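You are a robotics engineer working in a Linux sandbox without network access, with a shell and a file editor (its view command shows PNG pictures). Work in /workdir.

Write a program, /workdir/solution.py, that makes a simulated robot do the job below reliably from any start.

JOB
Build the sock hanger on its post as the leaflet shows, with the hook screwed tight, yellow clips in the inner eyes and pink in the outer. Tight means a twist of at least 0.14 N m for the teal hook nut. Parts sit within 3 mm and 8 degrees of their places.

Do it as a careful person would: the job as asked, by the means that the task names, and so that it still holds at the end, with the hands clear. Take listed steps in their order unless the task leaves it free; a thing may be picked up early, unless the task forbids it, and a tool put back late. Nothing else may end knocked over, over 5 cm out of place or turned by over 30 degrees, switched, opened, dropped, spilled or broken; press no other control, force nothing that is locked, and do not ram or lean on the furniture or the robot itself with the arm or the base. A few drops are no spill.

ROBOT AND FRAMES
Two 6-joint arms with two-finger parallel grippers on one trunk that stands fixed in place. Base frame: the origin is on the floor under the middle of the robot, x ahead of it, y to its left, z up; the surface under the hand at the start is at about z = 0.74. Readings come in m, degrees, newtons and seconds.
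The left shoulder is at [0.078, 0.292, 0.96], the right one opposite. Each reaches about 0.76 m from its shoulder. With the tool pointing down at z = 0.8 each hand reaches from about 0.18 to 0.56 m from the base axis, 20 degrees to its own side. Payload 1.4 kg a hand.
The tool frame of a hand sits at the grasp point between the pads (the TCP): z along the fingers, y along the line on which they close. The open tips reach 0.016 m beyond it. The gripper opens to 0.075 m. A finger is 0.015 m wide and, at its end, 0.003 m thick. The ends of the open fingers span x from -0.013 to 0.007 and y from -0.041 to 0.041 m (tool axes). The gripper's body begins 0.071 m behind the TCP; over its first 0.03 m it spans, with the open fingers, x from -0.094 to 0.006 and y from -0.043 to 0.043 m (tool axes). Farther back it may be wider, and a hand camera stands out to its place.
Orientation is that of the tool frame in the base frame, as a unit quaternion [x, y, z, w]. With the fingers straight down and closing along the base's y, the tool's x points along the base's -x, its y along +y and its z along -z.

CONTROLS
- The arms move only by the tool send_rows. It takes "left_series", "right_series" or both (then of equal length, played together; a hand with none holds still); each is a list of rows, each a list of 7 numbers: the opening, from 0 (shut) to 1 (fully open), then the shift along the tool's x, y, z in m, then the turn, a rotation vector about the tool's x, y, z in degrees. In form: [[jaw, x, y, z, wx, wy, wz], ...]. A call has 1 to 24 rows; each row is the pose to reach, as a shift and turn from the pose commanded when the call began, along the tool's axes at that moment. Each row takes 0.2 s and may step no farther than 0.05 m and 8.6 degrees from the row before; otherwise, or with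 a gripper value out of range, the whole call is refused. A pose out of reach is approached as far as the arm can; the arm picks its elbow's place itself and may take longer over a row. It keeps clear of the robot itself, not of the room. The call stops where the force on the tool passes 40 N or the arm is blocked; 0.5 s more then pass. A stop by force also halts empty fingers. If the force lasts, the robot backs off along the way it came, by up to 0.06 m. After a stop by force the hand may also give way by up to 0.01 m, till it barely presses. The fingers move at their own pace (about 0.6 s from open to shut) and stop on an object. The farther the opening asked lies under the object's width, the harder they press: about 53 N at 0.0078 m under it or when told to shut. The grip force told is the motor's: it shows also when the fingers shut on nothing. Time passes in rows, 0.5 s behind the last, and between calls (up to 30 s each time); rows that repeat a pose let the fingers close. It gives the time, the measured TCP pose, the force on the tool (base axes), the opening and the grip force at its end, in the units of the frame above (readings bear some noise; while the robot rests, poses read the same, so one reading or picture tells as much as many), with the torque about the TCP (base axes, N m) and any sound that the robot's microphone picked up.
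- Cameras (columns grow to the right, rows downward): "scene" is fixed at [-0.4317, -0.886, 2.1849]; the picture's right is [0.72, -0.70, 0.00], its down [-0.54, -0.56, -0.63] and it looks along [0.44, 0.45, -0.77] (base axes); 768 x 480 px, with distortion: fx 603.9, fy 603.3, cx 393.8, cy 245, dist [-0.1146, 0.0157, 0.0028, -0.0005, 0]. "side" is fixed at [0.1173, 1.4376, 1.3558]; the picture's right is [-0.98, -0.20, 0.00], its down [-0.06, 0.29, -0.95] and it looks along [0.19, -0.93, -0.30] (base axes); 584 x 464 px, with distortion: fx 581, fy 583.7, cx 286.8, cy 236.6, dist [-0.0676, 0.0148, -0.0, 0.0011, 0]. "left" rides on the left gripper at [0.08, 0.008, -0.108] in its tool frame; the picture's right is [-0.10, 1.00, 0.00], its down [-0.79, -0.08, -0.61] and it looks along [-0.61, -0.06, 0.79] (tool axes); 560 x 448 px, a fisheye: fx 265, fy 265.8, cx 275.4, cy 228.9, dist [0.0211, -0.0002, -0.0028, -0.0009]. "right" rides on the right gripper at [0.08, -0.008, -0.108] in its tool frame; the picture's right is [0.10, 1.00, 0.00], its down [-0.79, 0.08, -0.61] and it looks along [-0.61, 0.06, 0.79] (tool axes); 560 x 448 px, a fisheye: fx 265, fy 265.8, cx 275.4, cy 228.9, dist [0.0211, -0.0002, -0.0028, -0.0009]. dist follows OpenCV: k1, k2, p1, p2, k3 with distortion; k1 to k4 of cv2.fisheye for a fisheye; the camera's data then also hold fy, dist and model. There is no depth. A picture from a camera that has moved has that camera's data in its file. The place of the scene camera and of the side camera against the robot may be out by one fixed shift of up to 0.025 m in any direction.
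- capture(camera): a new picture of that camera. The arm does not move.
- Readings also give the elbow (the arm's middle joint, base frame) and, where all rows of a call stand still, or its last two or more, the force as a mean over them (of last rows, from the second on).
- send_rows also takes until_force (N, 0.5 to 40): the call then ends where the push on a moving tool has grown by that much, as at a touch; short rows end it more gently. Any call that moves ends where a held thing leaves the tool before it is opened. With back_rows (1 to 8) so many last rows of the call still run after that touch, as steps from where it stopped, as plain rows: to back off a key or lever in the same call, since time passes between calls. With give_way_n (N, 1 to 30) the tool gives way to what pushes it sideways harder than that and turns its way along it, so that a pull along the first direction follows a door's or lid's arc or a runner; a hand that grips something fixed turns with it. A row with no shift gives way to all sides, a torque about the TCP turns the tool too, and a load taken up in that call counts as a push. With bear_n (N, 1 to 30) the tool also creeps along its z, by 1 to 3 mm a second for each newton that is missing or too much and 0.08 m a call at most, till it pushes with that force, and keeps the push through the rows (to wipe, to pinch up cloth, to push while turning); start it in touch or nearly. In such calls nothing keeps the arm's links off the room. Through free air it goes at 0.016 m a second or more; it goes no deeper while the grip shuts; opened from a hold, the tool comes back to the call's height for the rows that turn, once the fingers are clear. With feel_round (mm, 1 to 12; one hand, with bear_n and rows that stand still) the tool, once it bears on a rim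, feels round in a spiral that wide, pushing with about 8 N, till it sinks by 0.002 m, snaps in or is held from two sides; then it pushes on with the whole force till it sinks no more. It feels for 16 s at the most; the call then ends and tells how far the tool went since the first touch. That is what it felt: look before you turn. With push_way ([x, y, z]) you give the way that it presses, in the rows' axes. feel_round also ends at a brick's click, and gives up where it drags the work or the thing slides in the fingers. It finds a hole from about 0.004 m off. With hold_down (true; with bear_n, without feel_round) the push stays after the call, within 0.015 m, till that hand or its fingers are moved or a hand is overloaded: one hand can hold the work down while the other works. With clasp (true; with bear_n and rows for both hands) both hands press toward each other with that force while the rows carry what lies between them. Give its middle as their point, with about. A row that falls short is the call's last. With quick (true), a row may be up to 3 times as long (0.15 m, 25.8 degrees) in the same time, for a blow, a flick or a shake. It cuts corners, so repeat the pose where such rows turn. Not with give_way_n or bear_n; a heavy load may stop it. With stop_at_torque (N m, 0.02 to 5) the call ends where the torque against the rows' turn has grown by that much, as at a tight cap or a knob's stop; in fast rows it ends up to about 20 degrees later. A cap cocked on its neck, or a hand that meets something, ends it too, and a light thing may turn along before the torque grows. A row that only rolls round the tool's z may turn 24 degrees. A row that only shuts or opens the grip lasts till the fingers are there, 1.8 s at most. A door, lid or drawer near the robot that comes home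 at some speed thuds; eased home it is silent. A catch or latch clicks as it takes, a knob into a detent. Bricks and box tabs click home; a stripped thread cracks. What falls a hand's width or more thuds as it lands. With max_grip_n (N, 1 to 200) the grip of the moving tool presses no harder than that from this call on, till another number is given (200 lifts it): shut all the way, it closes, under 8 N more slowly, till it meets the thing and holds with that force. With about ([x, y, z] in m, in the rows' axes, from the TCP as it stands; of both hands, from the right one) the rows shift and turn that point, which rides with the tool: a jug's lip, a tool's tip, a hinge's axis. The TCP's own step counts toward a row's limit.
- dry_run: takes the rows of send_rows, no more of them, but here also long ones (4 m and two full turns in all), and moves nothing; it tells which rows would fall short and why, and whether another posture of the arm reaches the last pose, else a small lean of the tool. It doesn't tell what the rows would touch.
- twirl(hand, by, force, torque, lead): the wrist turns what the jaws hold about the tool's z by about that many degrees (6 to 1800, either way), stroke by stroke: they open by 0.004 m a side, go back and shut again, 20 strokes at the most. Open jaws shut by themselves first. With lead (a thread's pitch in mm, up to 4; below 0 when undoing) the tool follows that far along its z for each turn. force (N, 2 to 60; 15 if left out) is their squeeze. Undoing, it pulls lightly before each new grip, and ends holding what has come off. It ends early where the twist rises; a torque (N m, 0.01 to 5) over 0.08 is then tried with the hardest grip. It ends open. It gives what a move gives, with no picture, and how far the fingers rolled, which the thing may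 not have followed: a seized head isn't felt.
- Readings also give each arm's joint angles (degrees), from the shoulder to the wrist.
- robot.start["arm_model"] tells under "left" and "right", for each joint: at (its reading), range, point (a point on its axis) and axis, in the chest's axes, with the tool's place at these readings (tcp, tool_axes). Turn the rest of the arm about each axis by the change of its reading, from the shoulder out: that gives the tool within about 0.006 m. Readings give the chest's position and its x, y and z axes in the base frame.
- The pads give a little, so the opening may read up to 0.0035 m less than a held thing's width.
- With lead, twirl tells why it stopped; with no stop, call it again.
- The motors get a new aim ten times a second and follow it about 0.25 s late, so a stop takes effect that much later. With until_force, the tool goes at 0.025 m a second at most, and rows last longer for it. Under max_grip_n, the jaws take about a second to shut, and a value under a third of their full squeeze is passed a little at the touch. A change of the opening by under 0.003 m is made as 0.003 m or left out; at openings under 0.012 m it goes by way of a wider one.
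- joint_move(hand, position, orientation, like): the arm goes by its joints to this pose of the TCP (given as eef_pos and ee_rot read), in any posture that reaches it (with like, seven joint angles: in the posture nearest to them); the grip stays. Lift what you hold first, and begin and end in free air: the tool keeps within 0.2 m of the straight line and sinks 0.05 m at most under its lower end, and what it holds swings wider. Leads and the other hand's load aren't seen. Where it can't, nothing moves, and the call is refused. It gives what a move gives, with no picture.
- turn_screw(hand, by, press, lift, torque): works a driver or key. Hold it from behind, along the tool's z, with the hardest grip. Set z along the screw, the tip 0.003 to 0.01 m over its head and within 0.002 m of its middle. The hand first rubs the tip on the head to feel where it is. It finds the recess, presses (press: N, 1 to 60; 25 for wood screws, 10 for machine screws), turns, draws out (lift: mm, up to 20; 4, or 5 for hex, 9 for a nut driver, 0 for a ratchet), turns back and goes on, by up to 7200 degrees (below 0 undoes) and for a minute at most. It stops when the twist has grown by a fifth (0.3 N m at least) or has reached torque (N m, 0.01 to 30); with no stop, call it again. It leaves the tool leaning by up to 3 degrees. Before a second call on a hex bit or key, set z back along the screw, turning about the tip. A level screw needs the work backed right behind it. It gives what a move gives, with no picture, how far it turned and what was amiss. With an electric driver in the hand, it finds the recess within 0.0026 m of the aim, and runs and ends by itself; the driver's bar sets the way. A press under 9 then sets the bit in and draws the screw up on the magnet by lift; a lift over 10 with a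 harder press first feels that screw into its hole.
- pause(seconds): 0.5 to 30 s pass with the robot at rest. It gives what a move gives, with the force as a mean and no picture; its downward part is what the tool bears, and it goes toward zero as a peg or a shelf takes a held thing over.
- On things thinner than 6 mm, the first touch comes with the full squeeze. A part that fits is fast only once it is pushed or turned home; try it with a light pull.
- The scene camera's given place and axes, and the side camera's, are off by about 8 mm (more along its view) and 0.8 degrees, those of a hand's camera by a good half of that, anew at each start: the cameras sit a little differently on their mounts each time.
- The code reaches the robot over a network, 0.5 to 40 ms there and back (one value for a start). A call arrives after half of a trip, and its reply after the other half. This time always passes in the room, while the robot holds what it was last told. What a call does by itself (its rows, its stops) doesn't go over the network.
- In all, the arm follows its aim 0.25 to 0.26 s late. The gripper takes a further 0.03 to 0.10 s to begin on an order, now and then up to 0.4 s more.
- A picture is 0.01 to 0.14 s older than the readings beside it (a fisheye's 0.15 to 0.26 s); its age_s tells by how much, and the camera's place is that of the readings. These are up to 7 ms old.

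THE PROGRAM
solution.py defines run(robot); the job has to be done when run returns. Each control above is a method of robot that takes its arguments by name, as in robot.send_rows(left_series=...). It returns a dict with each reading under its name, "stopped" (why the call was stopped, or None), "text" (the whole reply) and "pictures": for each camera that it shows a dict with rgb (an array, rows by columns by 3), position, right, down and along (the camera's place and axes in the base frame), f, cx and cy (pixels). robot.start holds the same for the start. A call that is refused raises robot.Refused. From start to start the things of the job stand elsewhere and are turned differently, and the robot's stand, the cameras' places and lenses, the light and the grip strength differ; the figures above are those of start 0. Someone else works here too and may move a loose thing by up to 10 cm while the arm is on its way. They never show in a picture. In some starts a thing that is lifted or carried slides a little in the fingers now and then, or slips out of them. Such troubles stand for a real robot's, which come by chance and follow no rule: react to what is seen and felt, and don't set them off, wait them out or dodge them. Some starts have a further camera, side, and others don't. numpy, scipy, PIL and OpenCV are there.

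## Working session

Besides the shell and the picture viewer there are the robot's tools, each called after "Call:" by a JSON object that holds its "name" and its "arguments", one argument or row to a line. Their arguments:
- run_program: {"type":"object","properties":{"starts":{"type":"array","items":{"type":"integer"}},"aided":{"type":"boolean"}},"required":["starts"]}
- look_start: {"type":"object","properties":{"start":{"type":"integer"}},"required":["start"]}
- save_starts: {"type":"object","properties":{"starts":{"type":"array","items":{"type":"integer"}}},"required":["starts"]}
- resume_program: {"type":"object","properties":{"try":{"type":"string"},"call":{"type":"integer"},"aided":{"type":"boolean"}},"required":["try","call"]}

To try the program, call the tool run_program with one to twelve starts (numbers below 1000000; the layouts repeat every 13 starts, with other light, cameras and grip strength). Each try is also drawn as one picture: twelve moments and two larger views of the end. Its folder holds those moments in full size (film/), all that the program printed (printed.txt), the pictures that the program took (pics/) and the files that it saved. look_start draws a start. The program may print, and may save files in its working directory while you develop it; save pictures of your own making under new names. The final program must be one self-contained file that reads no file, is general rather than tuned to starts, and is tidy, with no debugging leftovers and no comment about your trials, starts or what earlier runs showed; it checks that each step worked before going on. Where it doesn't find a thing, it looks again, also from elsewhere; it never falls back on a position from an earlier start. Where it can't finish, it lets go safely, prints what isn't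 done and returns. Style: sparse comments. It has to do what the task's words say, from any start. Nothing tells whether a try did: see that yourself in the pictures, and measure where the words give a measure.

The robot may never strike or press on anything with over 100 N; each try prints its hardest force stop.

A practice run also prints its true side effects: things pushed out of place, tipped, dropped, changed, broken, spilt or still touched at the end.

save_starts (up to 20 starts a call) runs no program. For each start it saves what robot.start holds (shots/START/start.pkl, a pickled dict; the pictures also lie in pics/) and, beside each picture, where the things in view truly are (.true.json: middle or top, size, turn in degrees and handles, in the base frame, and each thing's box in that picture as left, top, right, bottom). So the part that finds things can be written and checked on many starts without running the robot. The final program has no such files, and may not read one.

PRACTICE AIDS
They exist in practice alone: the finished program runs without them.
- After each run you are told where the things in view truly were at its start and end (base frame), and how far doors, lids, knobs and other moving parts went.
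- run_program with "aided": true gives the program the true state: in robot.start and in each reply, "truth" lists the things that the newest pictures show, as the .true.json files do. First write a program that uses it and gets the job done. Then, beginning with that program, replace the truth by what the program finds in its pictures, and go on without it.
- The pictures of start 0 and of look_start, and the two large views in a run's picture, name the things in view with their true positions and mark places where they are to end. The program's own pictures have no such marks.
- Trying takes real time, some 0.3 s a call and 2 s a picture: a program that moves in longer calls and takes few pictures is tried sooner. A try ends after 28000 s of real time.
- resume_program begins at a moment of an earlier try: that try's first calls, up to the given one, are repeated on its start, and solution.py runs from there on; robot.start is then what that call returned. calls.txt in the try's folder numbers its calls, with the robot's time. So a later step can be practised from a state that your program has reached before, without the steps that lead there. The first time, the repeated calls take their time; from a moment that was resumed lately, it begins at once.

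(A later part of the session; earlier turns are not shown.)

```bash
cd /workdir; cat src/d_view.py src/e_arm.py
```

```text
from c_models import *


# ---------------------------------------------------------------- pictures

PAINT = np.array([[120, 120, 120], [135, 127, 116], [205, 170, 125], [225, 225, 230], [45, 165, 175],
                  [230, 200, 40], [235, 135, 190], [30, 30, 33], [100, 100, 110], [175, 175, 180]], float)


def tint(rgb):
    """Hue and saturation, and a little of the brightness: a measure that shade hardly changes."""
    light = rgb.mean(-1, keepdims=True)
    return (rgb - light) / (light + 25) + 0.05 * np.log(light + 25)


def contrast_table():
    """For each pair of colours, the mix of tints that steps by about one between them."""
    step = tint(PAINT)[:, None] - tint(PAINT)[None]
    for pair in ((WHITE, GREY), (WHITE, RIM), (RIM, GREY), (BLACK, GREY), (BLACK, WHITE), (BLACK, RIM), (BLACK, ROOM)):
        for a, b in (pair, pair[::-1]):
            step[a, b] = step[a, b].mean()
    step[STEEL] = step[:, STEEL] = 0
    for colour in (GREY, WOOD, WHITE, RIM):
        step[colour, ROOM] = step[ROOM, colour] = 0
    return step / np.maximum((step ** 2).sum(-1, keepdims=True), 1e-9)


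CONTRAST = contrast_table()


class View:
    """One picture with its lens and the pose of its camera."""

    def __init__(self, picture):
        self.rgb = np.asarray(picture["rgb"], np.float32)
        self.focal = np.array([picture["f"], picture.get("fy", picture["f"])])
        self.middle = np.array([picture["cx"], picture["cy"]])
        self.dist = np.asarray(picture.get("dist", np.zeros(5)), float)
        self.fisheye = picture.get("model") == "fisheye"
        axes = np.column_stack([picture[name] for name in ("right", "down", "along")])
        self.pose = frame(picture["position"], Rotation.from_matrix(axes).as_matrix())
        self.mount, self.width = np.eye(4), 0.0
        self.white, self.grey, self.casts = np.ones(3, np.float32), 130.0, []

    def bent(self, angle):
        return angle * np.polyval(np.r_[self.dist[3::-1], 1], angle ** 2)

    def pixels(self, local):
        if self.fisheye:
            side = np.hypot(local[..., :1], local[..., 1:2]) + 1e-12
            flat = local[..., :2] / side * self.bent(np.minimum(np.arctan2(side, local[..., 2:]), 1.6))
        else:
            flat = np.clip(local[..., :2] / np.maximum(local[..., 2:], 1e-3), -1.2, 1.2)
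            flat = flat * np.polyval([self.dist[1], self.dist[0], 1], (flat ** 2).sum(-1, keepdims=True))
        return flat * self.focal + self.middle

    def project(self, points):
        return self.pixels((points - self.pose[:3, 3]) @ self.pose[:3, :3])

    def rays(self, pixels):
        flat = (pixels - self.middle) / self.focal
        size = np.linalg.norm(flat, axis=-1, keepdims=True) + 1e-12
        true = size.copy()
        for _ in range(5):
            true += size - (self.bent(true) if self.fisheye
                            else true * np.polyval([self.dist[1], self.dist[0], 1], true ** 2))
        angle = true if self.fisheye else np.arctan(true)
        return np.concatenate([flat / size * np.sin(angle), np.cos(angle)], axis=-1) @ self.pose[:3, :3].T

    def on_level(self, pixels, z):
        rays = self.rays(pixels)
        return self.pose[:3, 3] + rays * ((z - self.pose[2, 3]) / np.minimum(rays[..., 2:], -1e-3))

    def inside(self, pixels, margin=4):
        ok = ((pixels > margin) & (pixels < np.array(self.rgb.shape[1::-1]) - 1 - margin)).all(-1)
        if self.fisheye:
            ok &= np.linalg.norm(pixels - self.middle, axis=-1) < 1.06 * self.focal[0] - margin
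        return ok

    def sample(self, pixels, image=None):
        pixels = pixels.astype(np.float32)
        return cv2.remap(self.rgb if image is None else image, pixels[..., 0], pixels[..., 1], cv2.INTER_LINEAR,
                         borderMode=cv2.BORDER_REPLICATE)

    @property
    def tool(self):
        return self.pose @ inv(self.mount)

    def render(self, items, step=3):
        """Distance, colour and item that each pixel should show, with the gripper in view."""
        height, width = self.rgb.shape[:2]
        pixels = np.stack(np.meshgrid(np.arange(0, width, step), np.arange(0, height, step)), -1) + (step - 1) / 2
        maps = Scene(items + gripper_items(self.tool, self.width)).cast(self.pose[:3, 3], self.rays(pixels.reshape(-1, 2)))
        maps[0][~self.inside(pixels, 1).ravel()] = 0
        return [m.reshape(pixels.shape[:2]).repeat(step, 0).repeat(step, 1)[:height, :width] for m in maps]

    def balance(self, before, items):
        """Takes the mat, in this picture and the earlier ones, as the measure of colour cast and brightness."""
        mat = self.rgb[self.render(items, 6)[1] == GREY]
        self.white, self.grey, self.casts = before.white, before.grey, before.casts
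        if len(mat) > 12000:
            cast = (np.median(mat, 0) + 1) / PAINT[GREY]
            self.casts = self.casts + [cast / cast.mean()]
            self.white, self.grey = np.float32(np.median(self.casts, 0)), np.percentile(mat[:, 1], 70)

    def mask(self, colour, leeway=0.0):
        r, g, b = np.moveaxis(cv2.GaussianBlur(self.rgb, (0, 0), 0.7) / self.white, -1, 0)
        light = (r + g + b) / 3 + 10
        red, yellow, margin = (r - g) / light, (g - b) / light, 4 / light - leeway
        if colour == TEAL:
            return (red < -0.12 - margin) & (abs(yellow) < 0.3)
        if colour == PINK:
            return (red > 0.11 + margin) & (red - 3.5 * yellow > 0.37 + 2 * margin)
        if colour == YELLOW:
            return yellow > 0.27 + 0.68 * np.maximum(red, 0) + margin
        if colour == WOOD:
            return (b < 0.8 * r) & (g < r) & (g > b)
        if leeway:
            return (yellow < 0.06) | (g > 1.2 * self.grey) & (b > 0.8 * r)
        return (b > 0.83 * r) & (g > 0.83 * r) & (r > 0.88 * g) & (g > 1.25 * self.grey) & (yellow < 0.09)

    def possible(self, colour):
        """Pixels that may be of the colour, in glare or in shade."""
        return self.mask(colour, 0.1) | (self.rgb.max(-1) < 0.35 * self.grey) | (self.rgb.min(-1) > 235)


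class Outline:
    """The visible outline of some of a scene's items, with the picture's edge strength across it."""

    def __init__(self, view, scene, indices, span, most=900):
        self.view, self.span = view, span
        eye = view.pose[:3, 3]
        found = []
        for i in indices:
            shape, T = scene.items[i]
            sight = shape.edges[:, 0] - apply(inv(T), eye)
            keep = np.nonzero((sight * shape.edges[:, 2]).sum(1) * (sight * shape.edges[:, 3]).sum(1) < 0)[0]
            edges = shape.edges[keep] @ T[:3, :3].T
            edges[:, 0] += T[:3, 3]
            found.append((edges, shape.edge_colour[keep], np.full(len(keep), i), keep))
        edges, colour, item, number = map(np.concatenate, zip(*found))
        points = edges[:, 0]
        pixels = view.project(points)
        normal = unit(view.project(points + 1e-4 * edges[:, 1]) - pixels)[:, ::-1] * [1, -1]
        outward = view.project(points + 1e-4 * (edges[:, 2] + edges[:, 3])) - pixels
        normal *= np.sign((normal * outward).sum(1))[:, None]
        keep = np.nonzero(view.inside(pixels))[0]
        keep = keep[::max(1, len(keep) // (2 * most))]
        probes = pixels[keep] + np.array([-0.3, -2.0, 0.6, 2.5])[:, None, None] * normal[keep]
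        depth, seen, _ = (a.reshape(4, -1) for a in scene.cast(eye, view.rays(probes.reshape(-1, 2))))
        distance = np.linalg.norm(points[keep] - eye, axis=1)
        clear = ((seen[0] == colour[keep]) & (seen[1] == seen[0]) & (seen[2] == seen[3])
                 & (depth[0] > distance - 6 * MM) & (depth[2] > distance - 6 * MM)
                 & CONTRAST[colour[keep], seen[2]].any(1))
        keep, self.beyond = keep[clear], seen[2][clear]
        self.points, self.pixels, self.normal = points[keep], pixels[keep], normal[keep]
        self.item, self.colour, self.number = item[keep], colour[keep], number[keep]
        self.offsets = np.arange(-span, span + 0.01, 0.5 if span < 8 else 1.0)
        self.strength, self.steep = self.profiles() if len(keep) else np.zeros((2, 0, len(self.offsets)))

    def profiles(self):
        """Across the outline: how far the colours step the expected way, and how steeply they change at all."""
        step = self.offsets[1] - self.offsets[0]
        taps = np.arange(-6, 7) * step
        offsets = np.arange(-self.span + taps[0], self.span - taps[0] + 0.01, step)
        spots = self.pixels[:, None] + offsets[:, None] * self.normal[:, None]
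        across = self.normal[:, None, ::-1] * [0.9, -0.9]
        colours = (self.view.sample(spots + across) + self.view.sample(spots - across)) / 2

        def slope(values, width):
            kernel = -taps * np.exp(-0.5 * (taps / width) ** 2)
            return np.lib.stride_tricks.sliding_window_view(values, len(taps), axis=1) @ (kernel / kernel[:6].sum())

        strength = slope(np.einsum("nkc,nc->nk", tint(colours), CONTRAST[self.colour, self.beyond]), 1.3)
        either_way = np.isin(self.colour, (WHITE, RIM)) & np.isin(self.beyond, (WHITE, RIM, GREY)) & ((self.colour == RIM) | (self.beyond == RIM))
        strength[either_way] = abs(strength[either_way])
        change = slope(colours, 0.3 + 0.8 * step)
        steep = np.linalg.norm(change - 0.6 * change.mean(-1, keepdims=True), axis=-1)
        return strength * self.view.inside(spots[:, 6:-6], 2), steep

    def slopes(self, origin):
        """Pixels that each point moves outward for a shift of the item and a turn about the origin."""
        shift = np.stack([((self.view.project(self.points + 1e-5 * e) - self.pixels) * self.normal).sum(1) / 1e-5
                          for e in np.eye(3)], axis=1)
        return np.hstack([shift, np.cross(self.points - origin, shift)])

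    def matches(self, expected, width):
        """Offset of the best edge near the expected one, and how well it shows."""
        before, steep, after = self.steep[:, :-2], self.steep[:, 1:-1], self.steep[:, 2:]
        trust = ((steep >= before) & (steep > after)) * np.clip(self.strength[:, 1:-1] / 0.3 - 0.3, 0, 1)
        near = np.exp(-0.5 * ((self.offsets[1:-1] - expected[:, None]) / width) ** 2)
        best = np.arange(len(steep)), (trust * np.sqrt(steep) * near).argmax(1)
        curve = np.minimum(before[best] - 2 * steep[best] + after[best], -1e-9)
        fine = np.clip(0.5 * (before[best] - after[best]) / curve, -0.5, 0.5)
        return self.offsets[1:-1][best[1]] + fine * (self.offsets[1] - self.offsets[0]), trust[best]


def best_overlay(outlines, slopes, mean, cover, tries=1200):
    """The step that lays the outlines best on edges, searched within the given spread."""
    rng = np.random.default_rng(0)
    weight = np.linalg.inv(cover)
    J = np.concatenate(slopes)
    offsets = outlines[0].offsets
    strength = np.clip(np.concatenate([o.strength for o in outlines]), -0.1, 0.5).astype(np.float32)
    pick = rng.permutation(len(J))[:260]
    J, strength = J[pick], np.pad(strength[pick], ((0, 0), (1, 1)))
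    steps = rng.multivariate_normal(mean, cover, 2 * tries)
    for blur in (4.0, 3.0, 2.0, 1.5, 1.0):
        soft = cv2.GaussianBlur(strength, (0, 1), blur) * math.sqrt(blur)
        k = np.clip((steps @ J.T - offsets[0]) / (offsets[1] - offsets[0]) + 1.5, 0, len(offsets) + 1).astype(int)
        score = soft[np.arange(len(J)), k].mean(1) - 0.001 * ((steps - mean) @ weight * (steps - mean)).sum(1)
        best = steps[np.argsort(-score)[:30]]
        jitter = np.linalg.inv(J.T @ J / len(J) / (0.6 * blur) ** 2 + 4 * weight)
        steps = best[rng.integers(30, size=tries)] + rng.multivariate_normal(0 * mean, jitter, tries)
    return best[0]


def settle(outlines, slopes, mean, cover, step, widths):
    """Robust least squares for the step; also its covariance and the share of the outline that was found."""
    J, weight = np.concatenate(slopes), np.linalg.inv(cover)
    noise = 0.5 ** 2 * (1 + len(J) / 60)
    for width in widths:
        offset, trust = map(np.concatenate, zip(*(o.matches(s @ step, width) for o, s in zip(outlines, slopes))))
        for _ in range(3):
            w = trust * np.maximum(1 - ((offset - J @ step) / (1.5 * width)) ** 2, 0) ** 2
            information = J.T @ (J * w[:, None]) / noise + weight
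            step = np.linalg.solve(information, J.T @ (w * offset) / noise + weight @ mean)
    return step, np.linalg.inv(information), (trust > 0) & (abs(offset - J @ step) < 1.2)


class Fit:
    def __init__(self, pose, cover, hits):
        self.pose, self.cover, self.count, self.total = pose, cover, int(hits.sum()), len(hits)
        self.share = hits.mean() if len(hits) else 0.0


def align(trace, prior, cover, sign=1, start=None, spans=(30, 6, 3)):
    """The pose, near the prior, at which trace(pose, span) gives outlines that lie on the pictures' edges."""
    pose = prior if start is None else start
    fit = Fit(pose, cover, np.zeros(0, bool))
    for span in spans:
        outlines = trace(pose, span)
        slopes = [sign * o.slopes(pose[:3, 3]) for o in outlines]
        if sum(map(len, slopes)) < 8:
            return Fit(pose, cover, np.zeros(0, bool))
        mean, step = gap(prior, pose), np.zeros(6)
        if span > 8:
            step = best_overlay(outlines, slopes, mean, cover)
        step, posterior, hits = settle(outlines, slopes, mean, cover, step, {6: (3, 2, 1.5), 3: (1.5, 1)}.get(span, (3, 2)))
        pose = nudged(pose, step)
        fit = Fit(pose, posterior, hits)
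    return fit


def anneal(score, poses, schedule, rng, kept=40, tries=900, freedom=1):
    """Improves poses by trying ever smaller steps from the best ones; the best come first."""
    for shift, turn, blur in schedule:
        values = score(poses, blur)
        best = np.argsort(-values)[:kept]
        parents, values = poses[best], values[best]
        steps = rng.normal(size=(tries, 6)) * rng.uniform(0.3, 1.2, (tries, 1)) * np.sqrt(np.diag(spread(shift, turn)))
        poses = np.concatenate([parents, nudged(parents[rng.integers(len(parents), size=tries)], steps * freedom)])
    return parents, values
from d_view import *
from dbg import *  # dbg


# ---------------------------------------------------------------- one arm

OPENING = 0.075
FRICTION_LAG = np.radians([0.18, 0.7, 0.5, 0.6, 0.4, 0.35])


class Calibration:
    """Kalman filter for how the tool truly lies against the board, given the joint readings.

    The state holds the shoulder's pose, the joints' offsets, sag and play, and what is left over near the last look.
    """

    LEFT_OVER = spread(0.7, 0.15)

    def __init__(self, hand, board):
        self.hand, self.shoulder = hand, inv(board) @ frame(SHOULDER[hand])
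        self.state = np.r_[np.zeros(12), np.radians([0, 0, 0.3, 0.45, 1, 0, -0.2, -0.05, 0, -0.05, 0, -0.03]), np.zeros(6)]
        self.cover = block_diag(spread(20, (1, 1, 3)), np.diag(np.radians(
            [1, 2, 3, 3, 3, 3, 0.01, 0.15, 0.2, 0.4, 0.7, 0.01, 0.12, 0.06, 0.06, 0.1, 0.12, 0.12]) ** 2), self.LEFT_OVER)

    def base(self):
        return nudged(self.shoulder, self.state[:6]) @ frame(-SHOULDER[self.hand])

    def true_joints(self, q, way):
        q = q + self.state[6:12]
        return q + self.state[12:18] * weight_torques(self.hand, q) + self.state[18:24] * way

    def tool(self, q, way):
        return nudged(self.base() @ forward(self.hand, self.true_joints(q, way)), self.state[24:])

    def rough_joints(self, tools):
        return inverse(self.hand, inv(self.base()) @ tools) - self.state[6:12] - self.state[12:18] * [0, 8, 5, 0.5, 0, 0]

    def bent_joints(self, tools):
        """How the joints truly stand, given that the TCP reads about right in the middle of the workspace."""
        middle = np.radians([0, 35, 85, 55, 0, 0])
        shift = (forward(self.hand, middle) - forward(self.hand, self.true_joints(middle, 0)))[:3, 3]
        return inverse(self.hand, shifted(inv(self.base()) @ tools, shift))

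    def bounded(self, q):
        """Joint readings near the given ones that the arm can take up."""
        for _ in range(3):
            q = np.clip(q, *(LIMITS + [DEG, -DEG]).T)
            true = self.bent_joints(self.tool(q, 0))
            q = q + np.clip(true, *(TRUE_LIMITS + [2 * DEG, -2 * DEG]).T) - true
        return np.clip(q, *(LIMITS + [DEG, -DEG]).T)

    def joints(self, tool, way):
        true = inverse(self.hand, inv(self.base()) @ nudged(tool, -self.state[24:]))
        q = true - self.state[6:12]
        for _ in range(2):
            q = q + true - self.true_joints(q, way)
        return q

    def slopes(self, q, way, point):
        tip, base = self.tool(q, way)[:3, 3], self.base()
        J = np.kron(np.eye(2), base[:3, :3]) @ jacobian(self.hand, self.true_joints(q, way))
        load = weight_torques(self.hand, q + self.state[6:12])
        return lever(point - tip) @ np.hstack([lever(tip - apply(base, SHOULDER[self.hand])), J, J * load, J * way, np.eye(6)])

    def moved(self, angle):
        kept = np.r_[np.ones(24), np.full(6, math.exp(-angle / 0.5) * 0.97)]
        self.state *= kept
        self.cover *= np.outer(kept, kept)
        self.cover[24:, 24:] += (1 - kept[-1] ** 2) * self.LEFT_OVER

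    def board_shift(self, shift, turn):
        """What it adds to the covariance if the board may have slid by so much."""
        to_shoulder = lever(self.shoulder[:3, 3])
        return block_diag(to_shoulder @ spread((shift, shift, 0), (0, 0, turn)) @ to_shoulder.T, np.zeros((24, 24)))

    def correct(self, H, step, posterior):
        prior = H @ self.cover @ H.T
        gain = self.cover @ H.T @ np.linalg.inv(prior)
        self.state += gain @ step
        self.cover -= gain @ (prior - posterior) @ gain.T


class Arm:
    def __init__(self, robot, hand):
        self.robot, self.hand = robot, hand
        self.q = read_joints(robot.start, hand)
        self.aim, self.way, self.lag = self.q.copy(), np.zeros(6), np.outer([-1, 1], FRICTION_LAG)
        self.reply, self.jaw, self.width = robot.start, 1.0, robot.start[hand + "_width"]
        self.view = View(robot.start["pictures"][hand])
        self.mount = inv(forward(hand, self.q)) @ self.view.pose
        self.calibration = Calibration(hand, np.eye(4))
        self.held, self.hold, self.first_hold, self.grip, self.opening = None, None, None, 0.0, OPENING

    @property
    def tool(self):
        return self.calibration.tool(self.q, self.way)

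    @property
    def gripping(self):
        return self.width > max(self.grip - 5 * MM, 2.5 * MM)

    def carry_along(self):
        if self.held:
            self.held.pose = self.tool @ self.hold

    def reading(self, name):
        return np.array(self.reply[f"{self.hand}_{name}"])

    def note(self, reply):
        q = read_joints(reply, self.hand)
        if abs(q - self.q).max() > 0.05 * DEG:
            self.calibration.moved(np.linalg.norm(q - self.q))
        self.reply, self.q, self.width = reply, q, reply[self.hand + "_width"]
        self.carry_along()

    def picture(self):
        view = View(self.robot.capture(camera=self.hand)["pictures"][self.hand])
        view.pose, view.mount, view.width = self.tool @ self.mount, self.mount, self.width
        return view

    def send(self, aims, **options):
        """Plays commanded joint angles as rows; False if the call was stopped."""
        poses = inv(forward(self.hand, self.aim)) @ forward(self.hand, np.array(aims))
        rows = np.column_stack([np.full(len(poses), self.jaw), poses[:, :3, 3], rotvec(poses[:, :3, :3]) / DEG])
        self.note(self.robot.send_rows(**{self.hand + "_series": rows.tolist()}, **options))
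        self.aim = np.array(aims[-1])
        if self.reply["stopped"] or "bear_n" in options:
            self.relax()
        return not self.reply["stopped"]

    def relax(self):
        """Commands the pose that the arm has, so that it stops pressing and its command is known again."""
        reply, self.aim = self.reply, self.q.copy()
        pose = forward(self.hand, self.aim)
        self.note(self.robot.joint_move(hand=self.hand, position=pose[:3, 3].tolist(), like=list(reply[self.hand + "_joint angles"]),
                                        orientation=Rotation.from_matrix(pose[:3, :3]).as_quat().tolist()))
        self.reply = {**self.reply, "stopped": reply["stopped"], "text": reply["text"]}

    def short_steps(self, start, end):
        step = gap(forward(self.hand, end), forward(self.hand, start))
        if np.linalg.norm(step[:3]) < 0.049 and np.linalg.norm(step[3:]) < 8.5 * DEG and abs(end - start).max() < 20 * DEG:
            return [end]
        return self.short_steps(start, (start + end) / 2) + self.short_steps((start + end) / 2, end)

    def follow(self, path, free=True, **options):
        """Runs through joint readings, leading each joint by its friction; False if it didn't get there."""
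        start, aims, last, way = self.q, [self.aim], self.q, np.zeros(6)
        path = np.clip(path, *LIMITS.T)
        for q in path:
            moving = abs(q - last) > 0.06 * DEG
            way, last = np.where(moving, np.sign(q - last), way), np.where(moving, q, last)
            aims += self.short_steps(aims[-1], q + self.lead(way))
        self.way = np.where(way == 0, self.way, way)
        aims += aims[-1:]
        before = self.aim.copy()  # dbg
        if not all(self.send(aims[i:i + 24], **options) for i in range(1, len(aims), 24)):
            return False
        record(self.hand, start, np.array(path), before, self.aim.copy(), self.q.copy(), self.lead(way), way, free)  # dbg
        miss = gap(forward(self.hand, self.q), forward(self.hand, path[-1]))
        if free and (np.linalg.norm(miss[:3]) > 13 * MM or np.linalg.norm(miss[3:]) > 3 * DEG):
            self.relax()
            return False
        if free and len(path) > 2:
            joints = np.nonzero(abs(path[-1] - path[-3]) > 0.5 * DEG)[0]
            self.lag[(way[joints] > 0).astype(int), joints] += 0.12 * np.clip(path[-1] - self.q, -0.5 * DEG, 0.5 * DEG)[joints]
        return True

    def lead(self, way):
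        return np.where(way > 0, self.lag[1], self.lag[0]) * abs(way)

    def sweep(self, goal, pace=1.0):
        """Goes to joint readings on a straight line among the joints."""
        poses = forward(self.hand, np.linspace(self.q, goal, 9))
        steps = np.array([gap(b, a) for a, b in zip(poses, poses[1:])])
        length = np.maximum(np.linalg.norm(steps[:, :3], axis=1) / 0.04, np.linalg.norm(steps[:, 3:], axis=1) / (7.5 * DEG))
        count = 1 + int(8 * length.max() / pace)
        shares = np.interp(np.arange(1, count + 3), [0, 1, count + 1, count + 2], [0, 0.3, count - 0.3, count]) / count
        return self.follow(self.q + shares[:, None] * (goal - self.q))

    def glide(self, goal, pace=8 * MM, free=True, **options):
        """Takes the tool straight to a pose."""
        step = gap(self.tool, goal)
        count = max(3, math.ceil(max(np.linalg.norm(step[:3]), np.linalg.norm(step[3:]) * 0.1) / pace))
        change = self.calibration.joints(goal, self.way) - self.calibration.joints(nudged(goal, step * 0.2), self.way)
        way = np.where(abs(change) > 0.012 * DEG, np.sign(change), self.way)
        rests = (1 + np.cos(np.arange(1, count + 1) / count * math.pi)) / 2
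        return self.follow([self.calibration.joints(nudged(goal, step * rest), way) for rest in rests], free, **options)

    def trace(self, tools, free=True, **options):
        """Takes the tool through poses."""
        return self.follow([self.calibration.joints(tool, self.way) for tool in tools], free, **options)

    def set_jaw(self, width, **options):
        jaw, self.jaw = self.jaw, float(np.clip(width / OPENING, 0, 1))
        if jaw != self.jaw:
            self.send([self.aim], **options)
```

```bash
cd /workdir; cat src/f_world.py src/h_job.py src/dbg.py
```

```text
from e_arm import *


# ---------------------------------------------------------------- where things are

def floor_spots(xs, ys):
    """Points of the fixed things, as seen from far above, and their colours."""
    eye = 10 * EZ
    rays = unit(np.array([(x, y, MAT_TOP) for x in xs for y in ys]) * MM - eye)
    depth, colour, _ = Scene(FIXED).cast(eye, rays)
    return eye + rays * np.where(colour == ROOM, -(eye[2] - TABLE_TOP * MM) / rays[:, 2], depth)[:, None], colour


def find_mount(views):
    """The camera's pose on the hand, from the outline of the fingers at several openings."""
    def trace(pose, span):
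        for view in views:
            view.pose = pose
        return [Outline(view, Scene(gripper_items(np.eye(4), view.width)), [0, 1], span) for view in views]

    return align(trace, views[0].mount, spread(3.5, 0.25), -1, spans=(30, 6, 3, 3))


def rough_camera(view, cover, rng):
    """The camera pose from which floor, table and mat lie as the picture shows them."""
    spots, colour = floor_spots(np.arange(-295, 180, 30), np.arange(-570, 571, 30))
    expected = [np.select([colour == WOOD, colour == ROOM], [1, floor], mat) for floor, mat in ((0, 0.4), (0.3, 0))]
    images = [np.clip(view.rgb @ np.float32([1, 1, -2]), 0, 110), view.rgb[..., 0]]
    shown = (view.render([])[0] > 0.3).astype(np.float32)

    def score(poses, blur):
        pixels = view.pixels(apply(inv(poses), spots))
        weight = view.sample(pixels, shown) * view.inside(pixels) + 1e-6
        total = 0
        for image, model in zip(images, expected):
            pair = [view.sample(pixels, cv2.GaussianBlur(image, (0, 0), blur)), model + 0 * weight]
            pair = [v - np.average(v, axis=1, weights=weight)[:, None] for v in pair]
            sums = [(weight * pair[i] * pair[j]).sum(1) for i, j in ((0, 1), (0, 0), (1, 1))]
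            total = total + sums[0] / np.sqrt(sums[1] * sums[2] + 1e-9)
        return total * weight.mean(1) ** 0.3

    poses = nudged(view.pose, rng.multivariate_normal(np.zeros(6), cover, 3000))
    return anneal(score, poses, [(25, 2, 6), (15, 1.5, 5), (10, 1, 4), (6, 0.7, 3), (4, 0.4, 2)], rng, tries=600)[0][0]


LEVEL, FREE = np.array([1, 1, 0, 0, 0, 1]), np.ones(6)


def doubt(kind, pose, shift, turn):
    """Covariance of a part's pose; a round one may have any turn about its own axis."""
    own = np.r_[0, 0, 0, pose[:3, 2]] * 35 * DEG * kind.round
    return spread(shift, turn) + np.outer(own, own)


def apart(kind, first, second):
    """How far two poses of a part differ, at the worst of its points."""
    points = kind.core[:6] * ([0, 0, 1] if kind.round else [1, 0, 0] if kind is ARM else 1)
    points = points + ARM_THICK / 2 * MM * EZ * (kind is ARM)
    return np.linalg.norm(apply(first - second, points), axis=-1).max(-1)


def supported(kind, pose, cover):
    """Raises a fitted pose that is sunk into a seat or the mat, the way in which the fit is least sure."""
    seats = np.concatenate([kind.stows, PLACES[kind][:4 * (kind is not NUT)]])
    middles, middle = apply(seats, kind.centre[None])[:, 0], apply(pose, kind.centre)
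    seated = np.linalg.norm(middles - middle, axis=1) < 8 * MM
    point = middle if seated.any() else min(apply(pose, kind.skin), key=lambda point: point[2])
    floor = middles[seated][0, 2] if seated.any() else (MAT_TOP if on_board(point, -5 * MM) else TABLE_TOP) * MM
    height = lever(point - pose[:3, 3])[2]
    return nudged(pose, cover @ height / (height @ cover @ height) * np.clip(floor - point[2], 0, 4 * MM))


class Part:
    def __init__(self, kind, pose, cover):
        self.kind, self.pose, self.cover = kind, pose, cover

    @property
    def item(self):
        return self.kind.shape, self.pose

    @property
    def face_up(self):
        return max(self.pose @ self.kind.symmetries, key=lambda pose: pose[2, 2])

    @property
    def centre(self):
        return apply(self.pose, self.kind.centre)


class Evidence:
    """The pixels of a colour in one picture that no known thing accounts for."""

    def __init__(self, world, view, colour, without):
        self.view = view
        depth, painted, _ = view.render(world.items(without))
        rows, columns = np.nonzero(view.mask(colour))
        shown = np.zeros(depth.shape, np.uint8)
        shown[rows, columns] = 1
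        foreign = (painted == ROOM) | (depth == 0) | (cv2.dilate(np.uint8(painted == colour), np.ones((7, 7))) > 0)
        foreign[rows, columns] |= world.from_leaflet(view.on_level(np.column_stack([columns, rows]), TABLE_TOP * MM)) < -8 * MM
        self.spare = cv2.morphologyEx(shown * ~foreign, cv2.MORPH_OPEN, np.ones((2, 2)))
        self.outside = cv2.distanceTransform(1 - self.spare, cv2.DIST_L2, 3)
        unclear = np.where(shown, foreign, view.possible(colour))
        self.depth = np.float32(np.where(unclear, 0, np.minimum(depth, 9)))

    def score(self, points, blur):
        view = self.view
        pixels = view.project(points)
        value = np.maximum(1 - view.sample(pixels, self.outside) / blur, -1)
        seen = np.linalg.norm(points - view.pose[:3, 3], axis=-1) < view.sample(pixels, self.depth) + 4 * MM
        return np.where(seen & view.inside(pixels), value, 0).mean(1)

    def tally(self, kind, pose):
        """Of the pixels that the part would cover: how many show its colour, and how many clearly don't."""
        view = self.view
        corners = view.project(apply(pose, kind.skin))
        low, high = np.maximum(corners.min(0), 0).astype(int), np.minimum(corners.max(0) + 1, self.depth.shape[::-1]).astype(int)
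        x, y = (a.ravel() for a in np.meshgrid(np.arange(low[0], high[0]), np.arange(low[1], high[1])))
        depth, colour, _ = Scene([(kind.shape, pose)]).cast(view.pose[:3, 3], view.rays(np.column_stack([x, y])))
        outside = self.outside[y, x][(depth < self.depth[y, x] + 2 * MM) & (colour == kind.colour)]
        return np.array([(outside == 0).sum(), (outside > 1.5).sum()])

    def guesses(self, kind, count, tumbled, rng):
        """Poses that put some point of the part on a spare pixel."""
        pixels = np.argwhere(self.spare)[:, ::-1]
        if len(pixels) < 10:
            return np.zeros((0, 4, 4))
        poses = spin(EZ, rng.uniform(0, 2 * math.pi, count)) @ kind.rests[rng.integers(len(kind.rests), size=count)]
        floor = rng.choice([TABLE_TOP, MAT_TOP, MAT_TOP, RAIL_TOP if kind is ARM else MAT_TOP], count)
        if tumbled:
            poses[::2, :3, :3] = Rotation.random(len(poses[::2]), rng).as_matrix()
            floor = TABLE_TOP + 100 * rng.random(count) ** 2
        anchors = np.einsum("nij,nj->ni", poses[:, :3, :3], kind.core[rng.integers(len(kind.core), size=count)])
        heights = floor * MM + poses[:, 2, 3] + anchors[:, 2]
        poses[:, :3, 3] = self.view.on_level(pixels[rng.integers(len(pixels), size=count)], heights[:, None]) - anchors
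        return poses


class World:
    """The parts that were found, and how far back the table is known to be bare, in the board's frame."""

    BACK = np.stack(np.meshgrid(np.arange(175, 300, 5), np.arange(-500, 501, 20), TABLE_TOP), -1)[:, :, 0] * MM

    def __init__(self):
        self.parts, self.rng = [], np.random.default_rng(0)
        self.bare = np.zeros(self.BACK.shape[:2], bool)
        self.foot = self.BACK[:, 0, 0]

    def of(self, kind):
        return [part for part in self.parts if part.kind is kind]

    def missing(self, kind):
        return kind.count - len(self.of(kind))

    def items(self, without=None):
        return FIXED + [part.item for part in self.parts if part is not without]

    def scene(self, view, first=(), without=None):
        return Scene(list(first) + self.items(without) + gripper_items(view.tool, view.width))

    def note_table(self, view):
        pixels = view.project(self.BACK)
        plain = cv2.erode(np.float32(view.mask(WOOD) | view.mask(TEAL)), np.ones((2, 2)))
        self.bare |= view.inside(pixels) & (view.sample(pixels, plain) > 0.4)
        clear = np.cumprod(self.bare, axis=1).sum(1)
        self.foot = self.BACK[0, 0, 0] + 5 * MM * minimum_filter1d(clear, 5)

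    def from_leaflet(self, points):
        """Distance from the leaflet, which leans back from where the bare table ends."""
        return np.interp(points[..., 1], self.BACK[:, 0, 1], self.foot) + 0.3 * (points[..., 2] - TABLE_TOP * MM) - points[..., 0]

    def distance(self, points, without=None, far=15 * MM):
        """Signed distance of points from all things, up to a limit."""
        flat = points.reshape(-1, 3)
        result = np.minimum(np.minimum(self.from_leaflet(flat), flat[:, 1] - AIRER), far)
        for shape, T in self.items(without):
            corners = apply(T, list(itertools.product(*zip(shape.low, shape.high))))
            near = within(flat, corners.min(0) - far, corners.max(0) + far)
            result[near] = np.minimum(result[near], shape.distance(apply(inv(T), flat[near]), far))
        return result.reshape(points.shape[:-1])

    def place_camera(self, view, prior, cover, held=None, **options):
        """Fits the camera's pose to the outline of the board and the hub."""
        hold = held and inv(view.pose) @ held.pose

        def trace(pose, span):
            view.pose = pose
            if held:
                held.pose = pose @ hold
            return [Outline(view, self.scene(view), [0, 1], span)]

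        return align(trace, prior, cover, -1, **options)

    def fit(self, kind, views, prior, cover, without=None, **options):
        """Fits a part's pose to its outline."""
        def trace(pose, span):
            return [Outline(view, self.scene(view, [(kind.shape, pose)], without), [0], span, 300) for view in views]

        return align(trace, prior, cover, **options)

    def absence(self, kind, views, pose, without):
        """The share of a part's visible surface at which the pictures clearly show something else."""
        wrong, total = 0, 10
        for view in views:
            pixels = view.project(apply(pose, np.concatenate([kind.core, (kind.core + kind.core[::-1]) / 2, kind.skin])))
            pixels = pixels[view.inside(pixels)]
            _, colour, owner = self.scene(view, [(kind.shape, pose)], without).cast(view.pose[:3, 3], view.rays(pixels))
            x, y = pixels[(owner == 0) & (colour == kind.colour)].round().astype(int).T
            possible = cv2.dilate(np.uint8(view.possible(kind.colour)), np.ones((5, 5)))
            wrong, total = wrong + (possible[y, x] == 0).sum(), total + len(x)
        return wrong / total

    def search(self, kind, views, without=None):
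        """The best fit of one more part of this kind to pictures from several sides, or None."""
        evidence = [Evidence(self, view, kind.colour, without) for view in views]

        def score(poses, blur):
            points = apply(poses, kind.core)
            sunk = np.maximum(TABLE_TOP * MM - points[..., 2].min(1), 0) / (15 * MM)
            return sum(e.score(points, blur) - sunk for e in evidence) - 9 * ~on_table(poses[:, :3, 3])

        def trials():
            seats = np.concatenate([kind.stows, PLACES[kind]])
            yield from ((pose, 1.5, 1.5, 1.15) for pose in seats[score(seats, 3) > 0.15])
            for freedom, shift, turn, favour in ((LEVEL, (3, 3, 0.8), (2, 2, 6), 1.0), (FREE, 3, 6, 0.85)):
                poses = np.concatenate([e.guesses(kind, 5000 // len(views), freedom is FREE, self.rng) for e in evidence])
                poses = poses[np.argsort(-score(poses, 5))[:400]] if len(poses) else poses
                for _ in range(3):
                    if len(poses):
                        near = apart(kind, poses, poses[0]) < 25 * MM
                        found, values = anneal(score, poses[near], [(6, 10, 5), (4, 7, 3), (2.5, 4, 2), (1.5, 3, 1.5), (1, 1, 1)],
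                                               self.rng, 20, 300, freedom)
                        poses = poses[~near]
                        twins = [found[0]] + ([found[0] @ LOOKALIKES[kind]] if kind in LOOKALIKES else [])
                        yield from ((pose, shift, turn, favour) for pose in twins if values[0] > 0.2)

        best, most = None, 0
        for pose, shift, turn, favour in trials():
            fit = self.fit(kind, views, pose, doubt(kind, pose, shift, turn), without, spans=(9, 6, 3))
            shown, missing = sum(e.tally(kind, fit.pose) for e in evidence)
            if favour > 1 and fit.share > 0.75 and fit.count > 50 and shown > 100 + 20 * missing and apart(kind, pose, fit.pose) < 3 * MM:
                return fit
            room = self.distance(apply(fit.pose, kind.skin), without).min()
            value = (shown - 2 * missing) * favour * math.sqrt(fit.share) * (1 if favour > 1 or abs(room) < 3 * MM else 0.7)
            if value > most and shown > 100 and fit.share > 0.5 and fit.count > 25:
                best, most = fit, value
        return best


def on_table(points):
    return (points[:, 0] > -0.24) & (points[:, 0] < 0.3) & (abs(points[:, 1]) < 0.53)


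def on_board(points, margin):
    return (abs(points[..., 0] + 0.02) < 0.15 + margin) & (abs(points[..., 1]) < 0.41 + margin)
from g_plan import *
from dbg import *  # dbg


# ---------------------------------------------------------------- seeing and moving

PARKED = {"left": np.radians([50, 5, 88, 78, 0, 0]), "right": np.radians([-50, 5, 88, 78, 0, 0])}
SURVEY = np.array([(-40, -330, 770), (-40, -200, 770), (-70, 260, 760), (50, 350, 760)]) * MM
SEARCH = np.array([(x, y, 760) for y in (370, 190, 0, -190, -370) for x in (-120, 90)]) * MM
BOARD_SLIDES = ((0.1, 0.02), (6, 1.5))
AROUND_SPOT = np.array([(x, y, 0) for x in (-50, -15, 15, 50) for y in (-40, 0, 40)]) * MM


class Mishap(Exception):
    pass


class Worker:
    """Finds the board and the parts, and moves the hands among them."""

    def __init__(self, robot):
        self.robot, self.world = robot, World()
        self.arms = [Arm(robot, hand) for hand in HANDS]
        self.planner = Planner(self.world, self.arms)

    def park(self, arm):
        if abs(arm.q - PARKED[arm.hand]).max() > 4 * DEG:
            self.travel(arm, PARKED[arm.hand])

    def travel(self, arm, joints):
        corners = self.planner.route(arm, joints)
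        if corners is None:
            raise Mishap("no clear way for the hand")
        for corner in corners:
            if not arm.sweep(corner, 0.7 if arm.held else 1.0):
                raise Mishap(f"the hand was stopped: {arm.reply['stopped']}")

    def go(self, arm, joints):
        self.park(self.arms[arm is self.arms[0]])
        self.travel(arm, joints)

    def look(self, arm, view=None, start=None):
        """A picture whose camera is placed against the board; it also corrects the arm's calibration."""
        view, calibration = view or arm.picture(), arm.calibration
        view.mount, prior = arm.mount, arm.tool @ arm.mount
        H = calibration.slopes(arm.q, arm.way, prior[:3, 3])
        fits = []
        for slide in BOARD_SLIDES:
            view.pose = prior
            arm.carry_along()
            cover = H @ (calibration.cover + calibration.board_shift(*slide)) @ H.T
            span = np.clip(800 * math.sqrt(np.trace(cover[:3, :3]) / 0.2 ** 2 + np.trace(cover[3:, 3:])), 9, 30)
            fits.append(self.world.place_camera(view, prior, cover, arm.held, start=start, spans=(round(span), 6, 3)[start is not None:]))
            log("look", arm.hand[0], "%.2f" % fits[-1].share, fits[-1].count, "span %d" % span, gap(fits[-1].pose @ inv(arm.mount), arm.tool) / U)  # dbg
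            if fits[0].share > 0.65 or fits[0].total < 100:
                break
        slid = int(fits[-1].share > max(fits[0].share + 0.15, 0.65))
        fit = fits[slid]
        view.placed = fit.share > 0.5 and fit.count > 20
        if view.placed:
            for other in self.arms:
                other.calibration.cover += other.calibration.board_shift(*BOARD_SLIDES[slid])
            calibration.correct(H, gap(fit.pose, prior), fit.cover)
        view.pose = arm.tool @ arm.mount
        arm.carry_along()
        view.balance(arm.view, self.world.items())
        arm.view = view
        self.world.note_table(view)
        keep(view, self.world)  # dbg
        return view

    def wake(self):
        """Calibrates each hand's camera on its fingers and finds the board with it."""
        for arm in self.arms:
            tool = forward(arm.hand, arm.q)
            if tool[2, 3] < 0.97:
                arm.sweep(inverse(arm.hand, shifted(tool, [-0.02, 0, 0.99 - tool[2, 3]])))
        self.arms[0].sweep(PARKED["left"])
        board, cover = frame([0.48, -0.2, 0]), spread((70, 90, 8), (1, 1, 5))
        for arm, sides in zip(self.arms[::-1], ((-0.3, -0.18, -0.4), (0.08, 0.2, 0.03))):
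            for y in sides:
                arm.sweep(inverse(arm.hand, tool_pose([0.36, y, 0.97], 0, 5 * DEG)))
                views = []
                for width in (12 * MM, 40 * MM, OPENING):
                    arm.set_jaw(width)
                    views.append(arm.picture())
                arm.mount = find_mount(views).pose
                arm.calibration = Calibration(arm.hand, board)
                arm.calibration.cover[:6, :6] = cover
                if self.find_board(arm, views[-1]):
                    break
            else:
                raise Mishap("the work board was not found")
            board, cover = inv(arm.calibration.base()), spread((30, 30, 8), (1, 1, 5))
            arm.sweep(PARKED[arm.hand])

    def find_board(self, arm, view):
        view.mount, view.pose = arm.mount, arm.tool @ arm.mount
        H = arm.calibration.slopes(arm.q, arm.way, view.pose[:3, 3])
        rough, fits = rough_camera(view, H @ arm.calibration.cover @ H.T, self.world.rng), []
        for shift in sorted(range(-280, 281, 35), key=abs):
            fits.append(self.world.place_camera(view, shifted(rough, shift * MM * EY), spread(12, 2.5)))
            if fits[-1].share > 0.76:
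                break
        best = max(fits, key=lambda fit: fit.share * (fit.count > 150))
        log("board", [round(f.share, 2) for f in fits], best.count)  # dbg
        return best.share > 0.66 and self.look(arm, view, best.pose).placed

    def inspect(self, points, count, lowest=0.865):
        """Pictures of some points from different sides."""
        views, arms = [], self.arms
        for _ in range(count + 3):
            arm, joints = self.planner.viewpoint(arms, points, views, lowest)
            with contextlib.suppress(Mishap):
                if arm and len(views) < count:
                    arms = [arm]
                    self.go(arm, joints)
                    arm.set_jaw(OPENING)
                    views.append(self.look(arm))
            if len(views) == count:
                break
        return views

    def discover(self, views):
        for kind in KINDS:
            while views and self.world.missing(kind):
                fit = self.world.search(kind, views)
                if fit is None:
                    break
                self.world.parts.append(Part(kind, supported(kind, fit.pose, fit.cover), fit.cover))
                log("FOUND", kind.name, show(fit.pose), "%.2f" % fit.share, fit.count)  # dbg

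    def survey(self, near=None):
        """Looks over the board, first round a given point, until every part is found."""
        rounds = [SURVEY] + [[spot] for spot in SEARCH]
        if near is not None:
            rounds.insert(0, [np.r_[near[:2], min(near[2], 0.8)]])
        views = []
        for spots in rounds:
            new = [view for spot in spots for view in self.inspect(spot + AROUND_SPOT, 2 if len(spots) > 1 else 3)]
            if not any(view.placed for view in new):
                self.wake()
            views += [view for view in new if view.placed]
            self.discover(views[-max(len(new), 6):])
            if not any(map(self.world.missing, KINDS)):
                return
from a_geom import *
import pickle,time,copy,os
np.set_printoptions(precision=1,suppress=True,linewidth=200)
U=np.r_[[MM]*3,[DEG]*3]
KEPT=[];T0=time.time();CLOCK=[None]
def log(*a):
    if a[0]=='MISHAP': STATE['mishaps']=STATE.get('mishaps',0)+1
    with open('log.txt','a') as f: print('%4d'%(time.time()-T0),CLOCK[0]() if CLOCK[0] else '',*a,file=f)
def show(T): return '%s z%s x%s'%((T[:3,3]/MM).round(1),np.array2string(T[:3,2],precision=2),np.array2string(T[:3,0],precision=2))
def desc(T): return 'at %s tilt %.0f head %.0f'%((T[:3,3]/MM).round(),math.acos(min(1,-T[2,2]))/DEG,math.atan2(-T[0,1],T[1,1])/DEG)
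def keep(v,W):
    v=copy.copy(v);v.parts=[(p.kind.name,p.pose) for p in W.parts];v.rgb=v.rgb.astype(np.uint8);os.makedirs('views',exist_ok=True);KEPT.append(0);pickle.dump(v,open('views/%03d.pkl'%(len(KEPT)-1),'wb'))

STATE=dict(truth=None,calls=0)
def truth(part):
    tr=STATE['truth']
    if not tr: return
    hub=STATE.get('hub')
    if hub is None: return
    sh=part.kind.shape;mine=apply(part.pose,(sh.low+sh.high)/2)
    c=[(apply(spin(EZ,-STATE.get('yaw',0)*DEG),np.array(t['centre'])-[hub[0],hub[1],0]),t) for t in tr if part.kind.name.split()[-1] in t['name'] and (part.kind.name.split()[0] in t['name'])]
    if c:
        p,t=min(c,key=lambda x:np.linalg.norm(x[0]-mine));log('   TRUTH',p/MM,'yaw',t.get('yaw'),'tilt',t.get('tilt'),'mine-true',(mine-p)/MM)
class Enough(Exception): pass
class Proxy:
    def __init__(s,robot): s.robot=robot;s.start=robot.start;s.Refused=robot.Refused;s.t=robot.start.get('t',0);CLOCK[0]=lambda:'c%d t%.0f'%(STATE['calls'],s.t);STATE['truth']=robot.start.get('truth')
    def __getattr__(s,name):
        def f(**kw):
            r=getattr(s.robot,name)(**kw);STATE['calls']+=1;s.t=r.get('t',s.t);STATE['truth']=r.get('truth',STATE['truth'])
            for t in STATE['truth'] or ():
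                if t['name']=='brown work board': STATE['yaw']=t['yaw']+90
                if t['name']=='hanger hub':
                    was=STATE.setdefault('hub0',t['centre']);STATE['hub']=t['centre']
                    if math.dist(was,t['centre'])>.0015: log('BOARD MOVED',(np.array(t['centre'])-was)/MM,STATE.get('yaw'));STATE['hub0']=t['centre']
            if s.t>STATE.get('limit',1e9) or STATE.get('mishaps',0)>STATE.get('most',99): raise Enough()
            if name!='capture':
                with open('replies.txt','a') as o: print('---',STATE['calls'],name,{k:v for k,v in kw.items() if 'series' not in k},'\n',r.get('text'),file=o)
                if r.get('stopped'): log('STOPPED',r['stopped'])
                if r.get('sound') or r.get('heard'): log('SOUND',r.get('sound') or r.get('heard'))
            return r
        return f
def checkpoint(w):
    import c_models as c,io
    class P(pickle.Pickler):
        def persistent_id(s,o):
            if isinstance(o,c.Kind): return o.name
            if isinstance(o,Proxy): return 'robot'
            if isinstance(o,dict) and 'pictures' in o: return 'reply'
    os.makedirs('cp',exist_ok=True)
    with open('cp/%d.pkl'%STATE['calls'],'wb') as f: P(f).dump((w,STATE['calls'],STATE.get('hub')))
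    log('CHECKPOINT',STATE['calls'])
def restore(file,robot):
    import c_models as c
    class P(pickle.Unpickler):
        def persistent_load(s,n): return robot if n=='robot' else (robot and robot.start) if n=='reply' else next(k for k in c.KINDS if k.name==n)
    w,STATE['calls'],STATE['hub']=P(open(file,'rb')).load();return w
def record(*a):
    with open('moves.pkl','ab') as f: pickle.dump((STATE['calls'],)+a,f)
```

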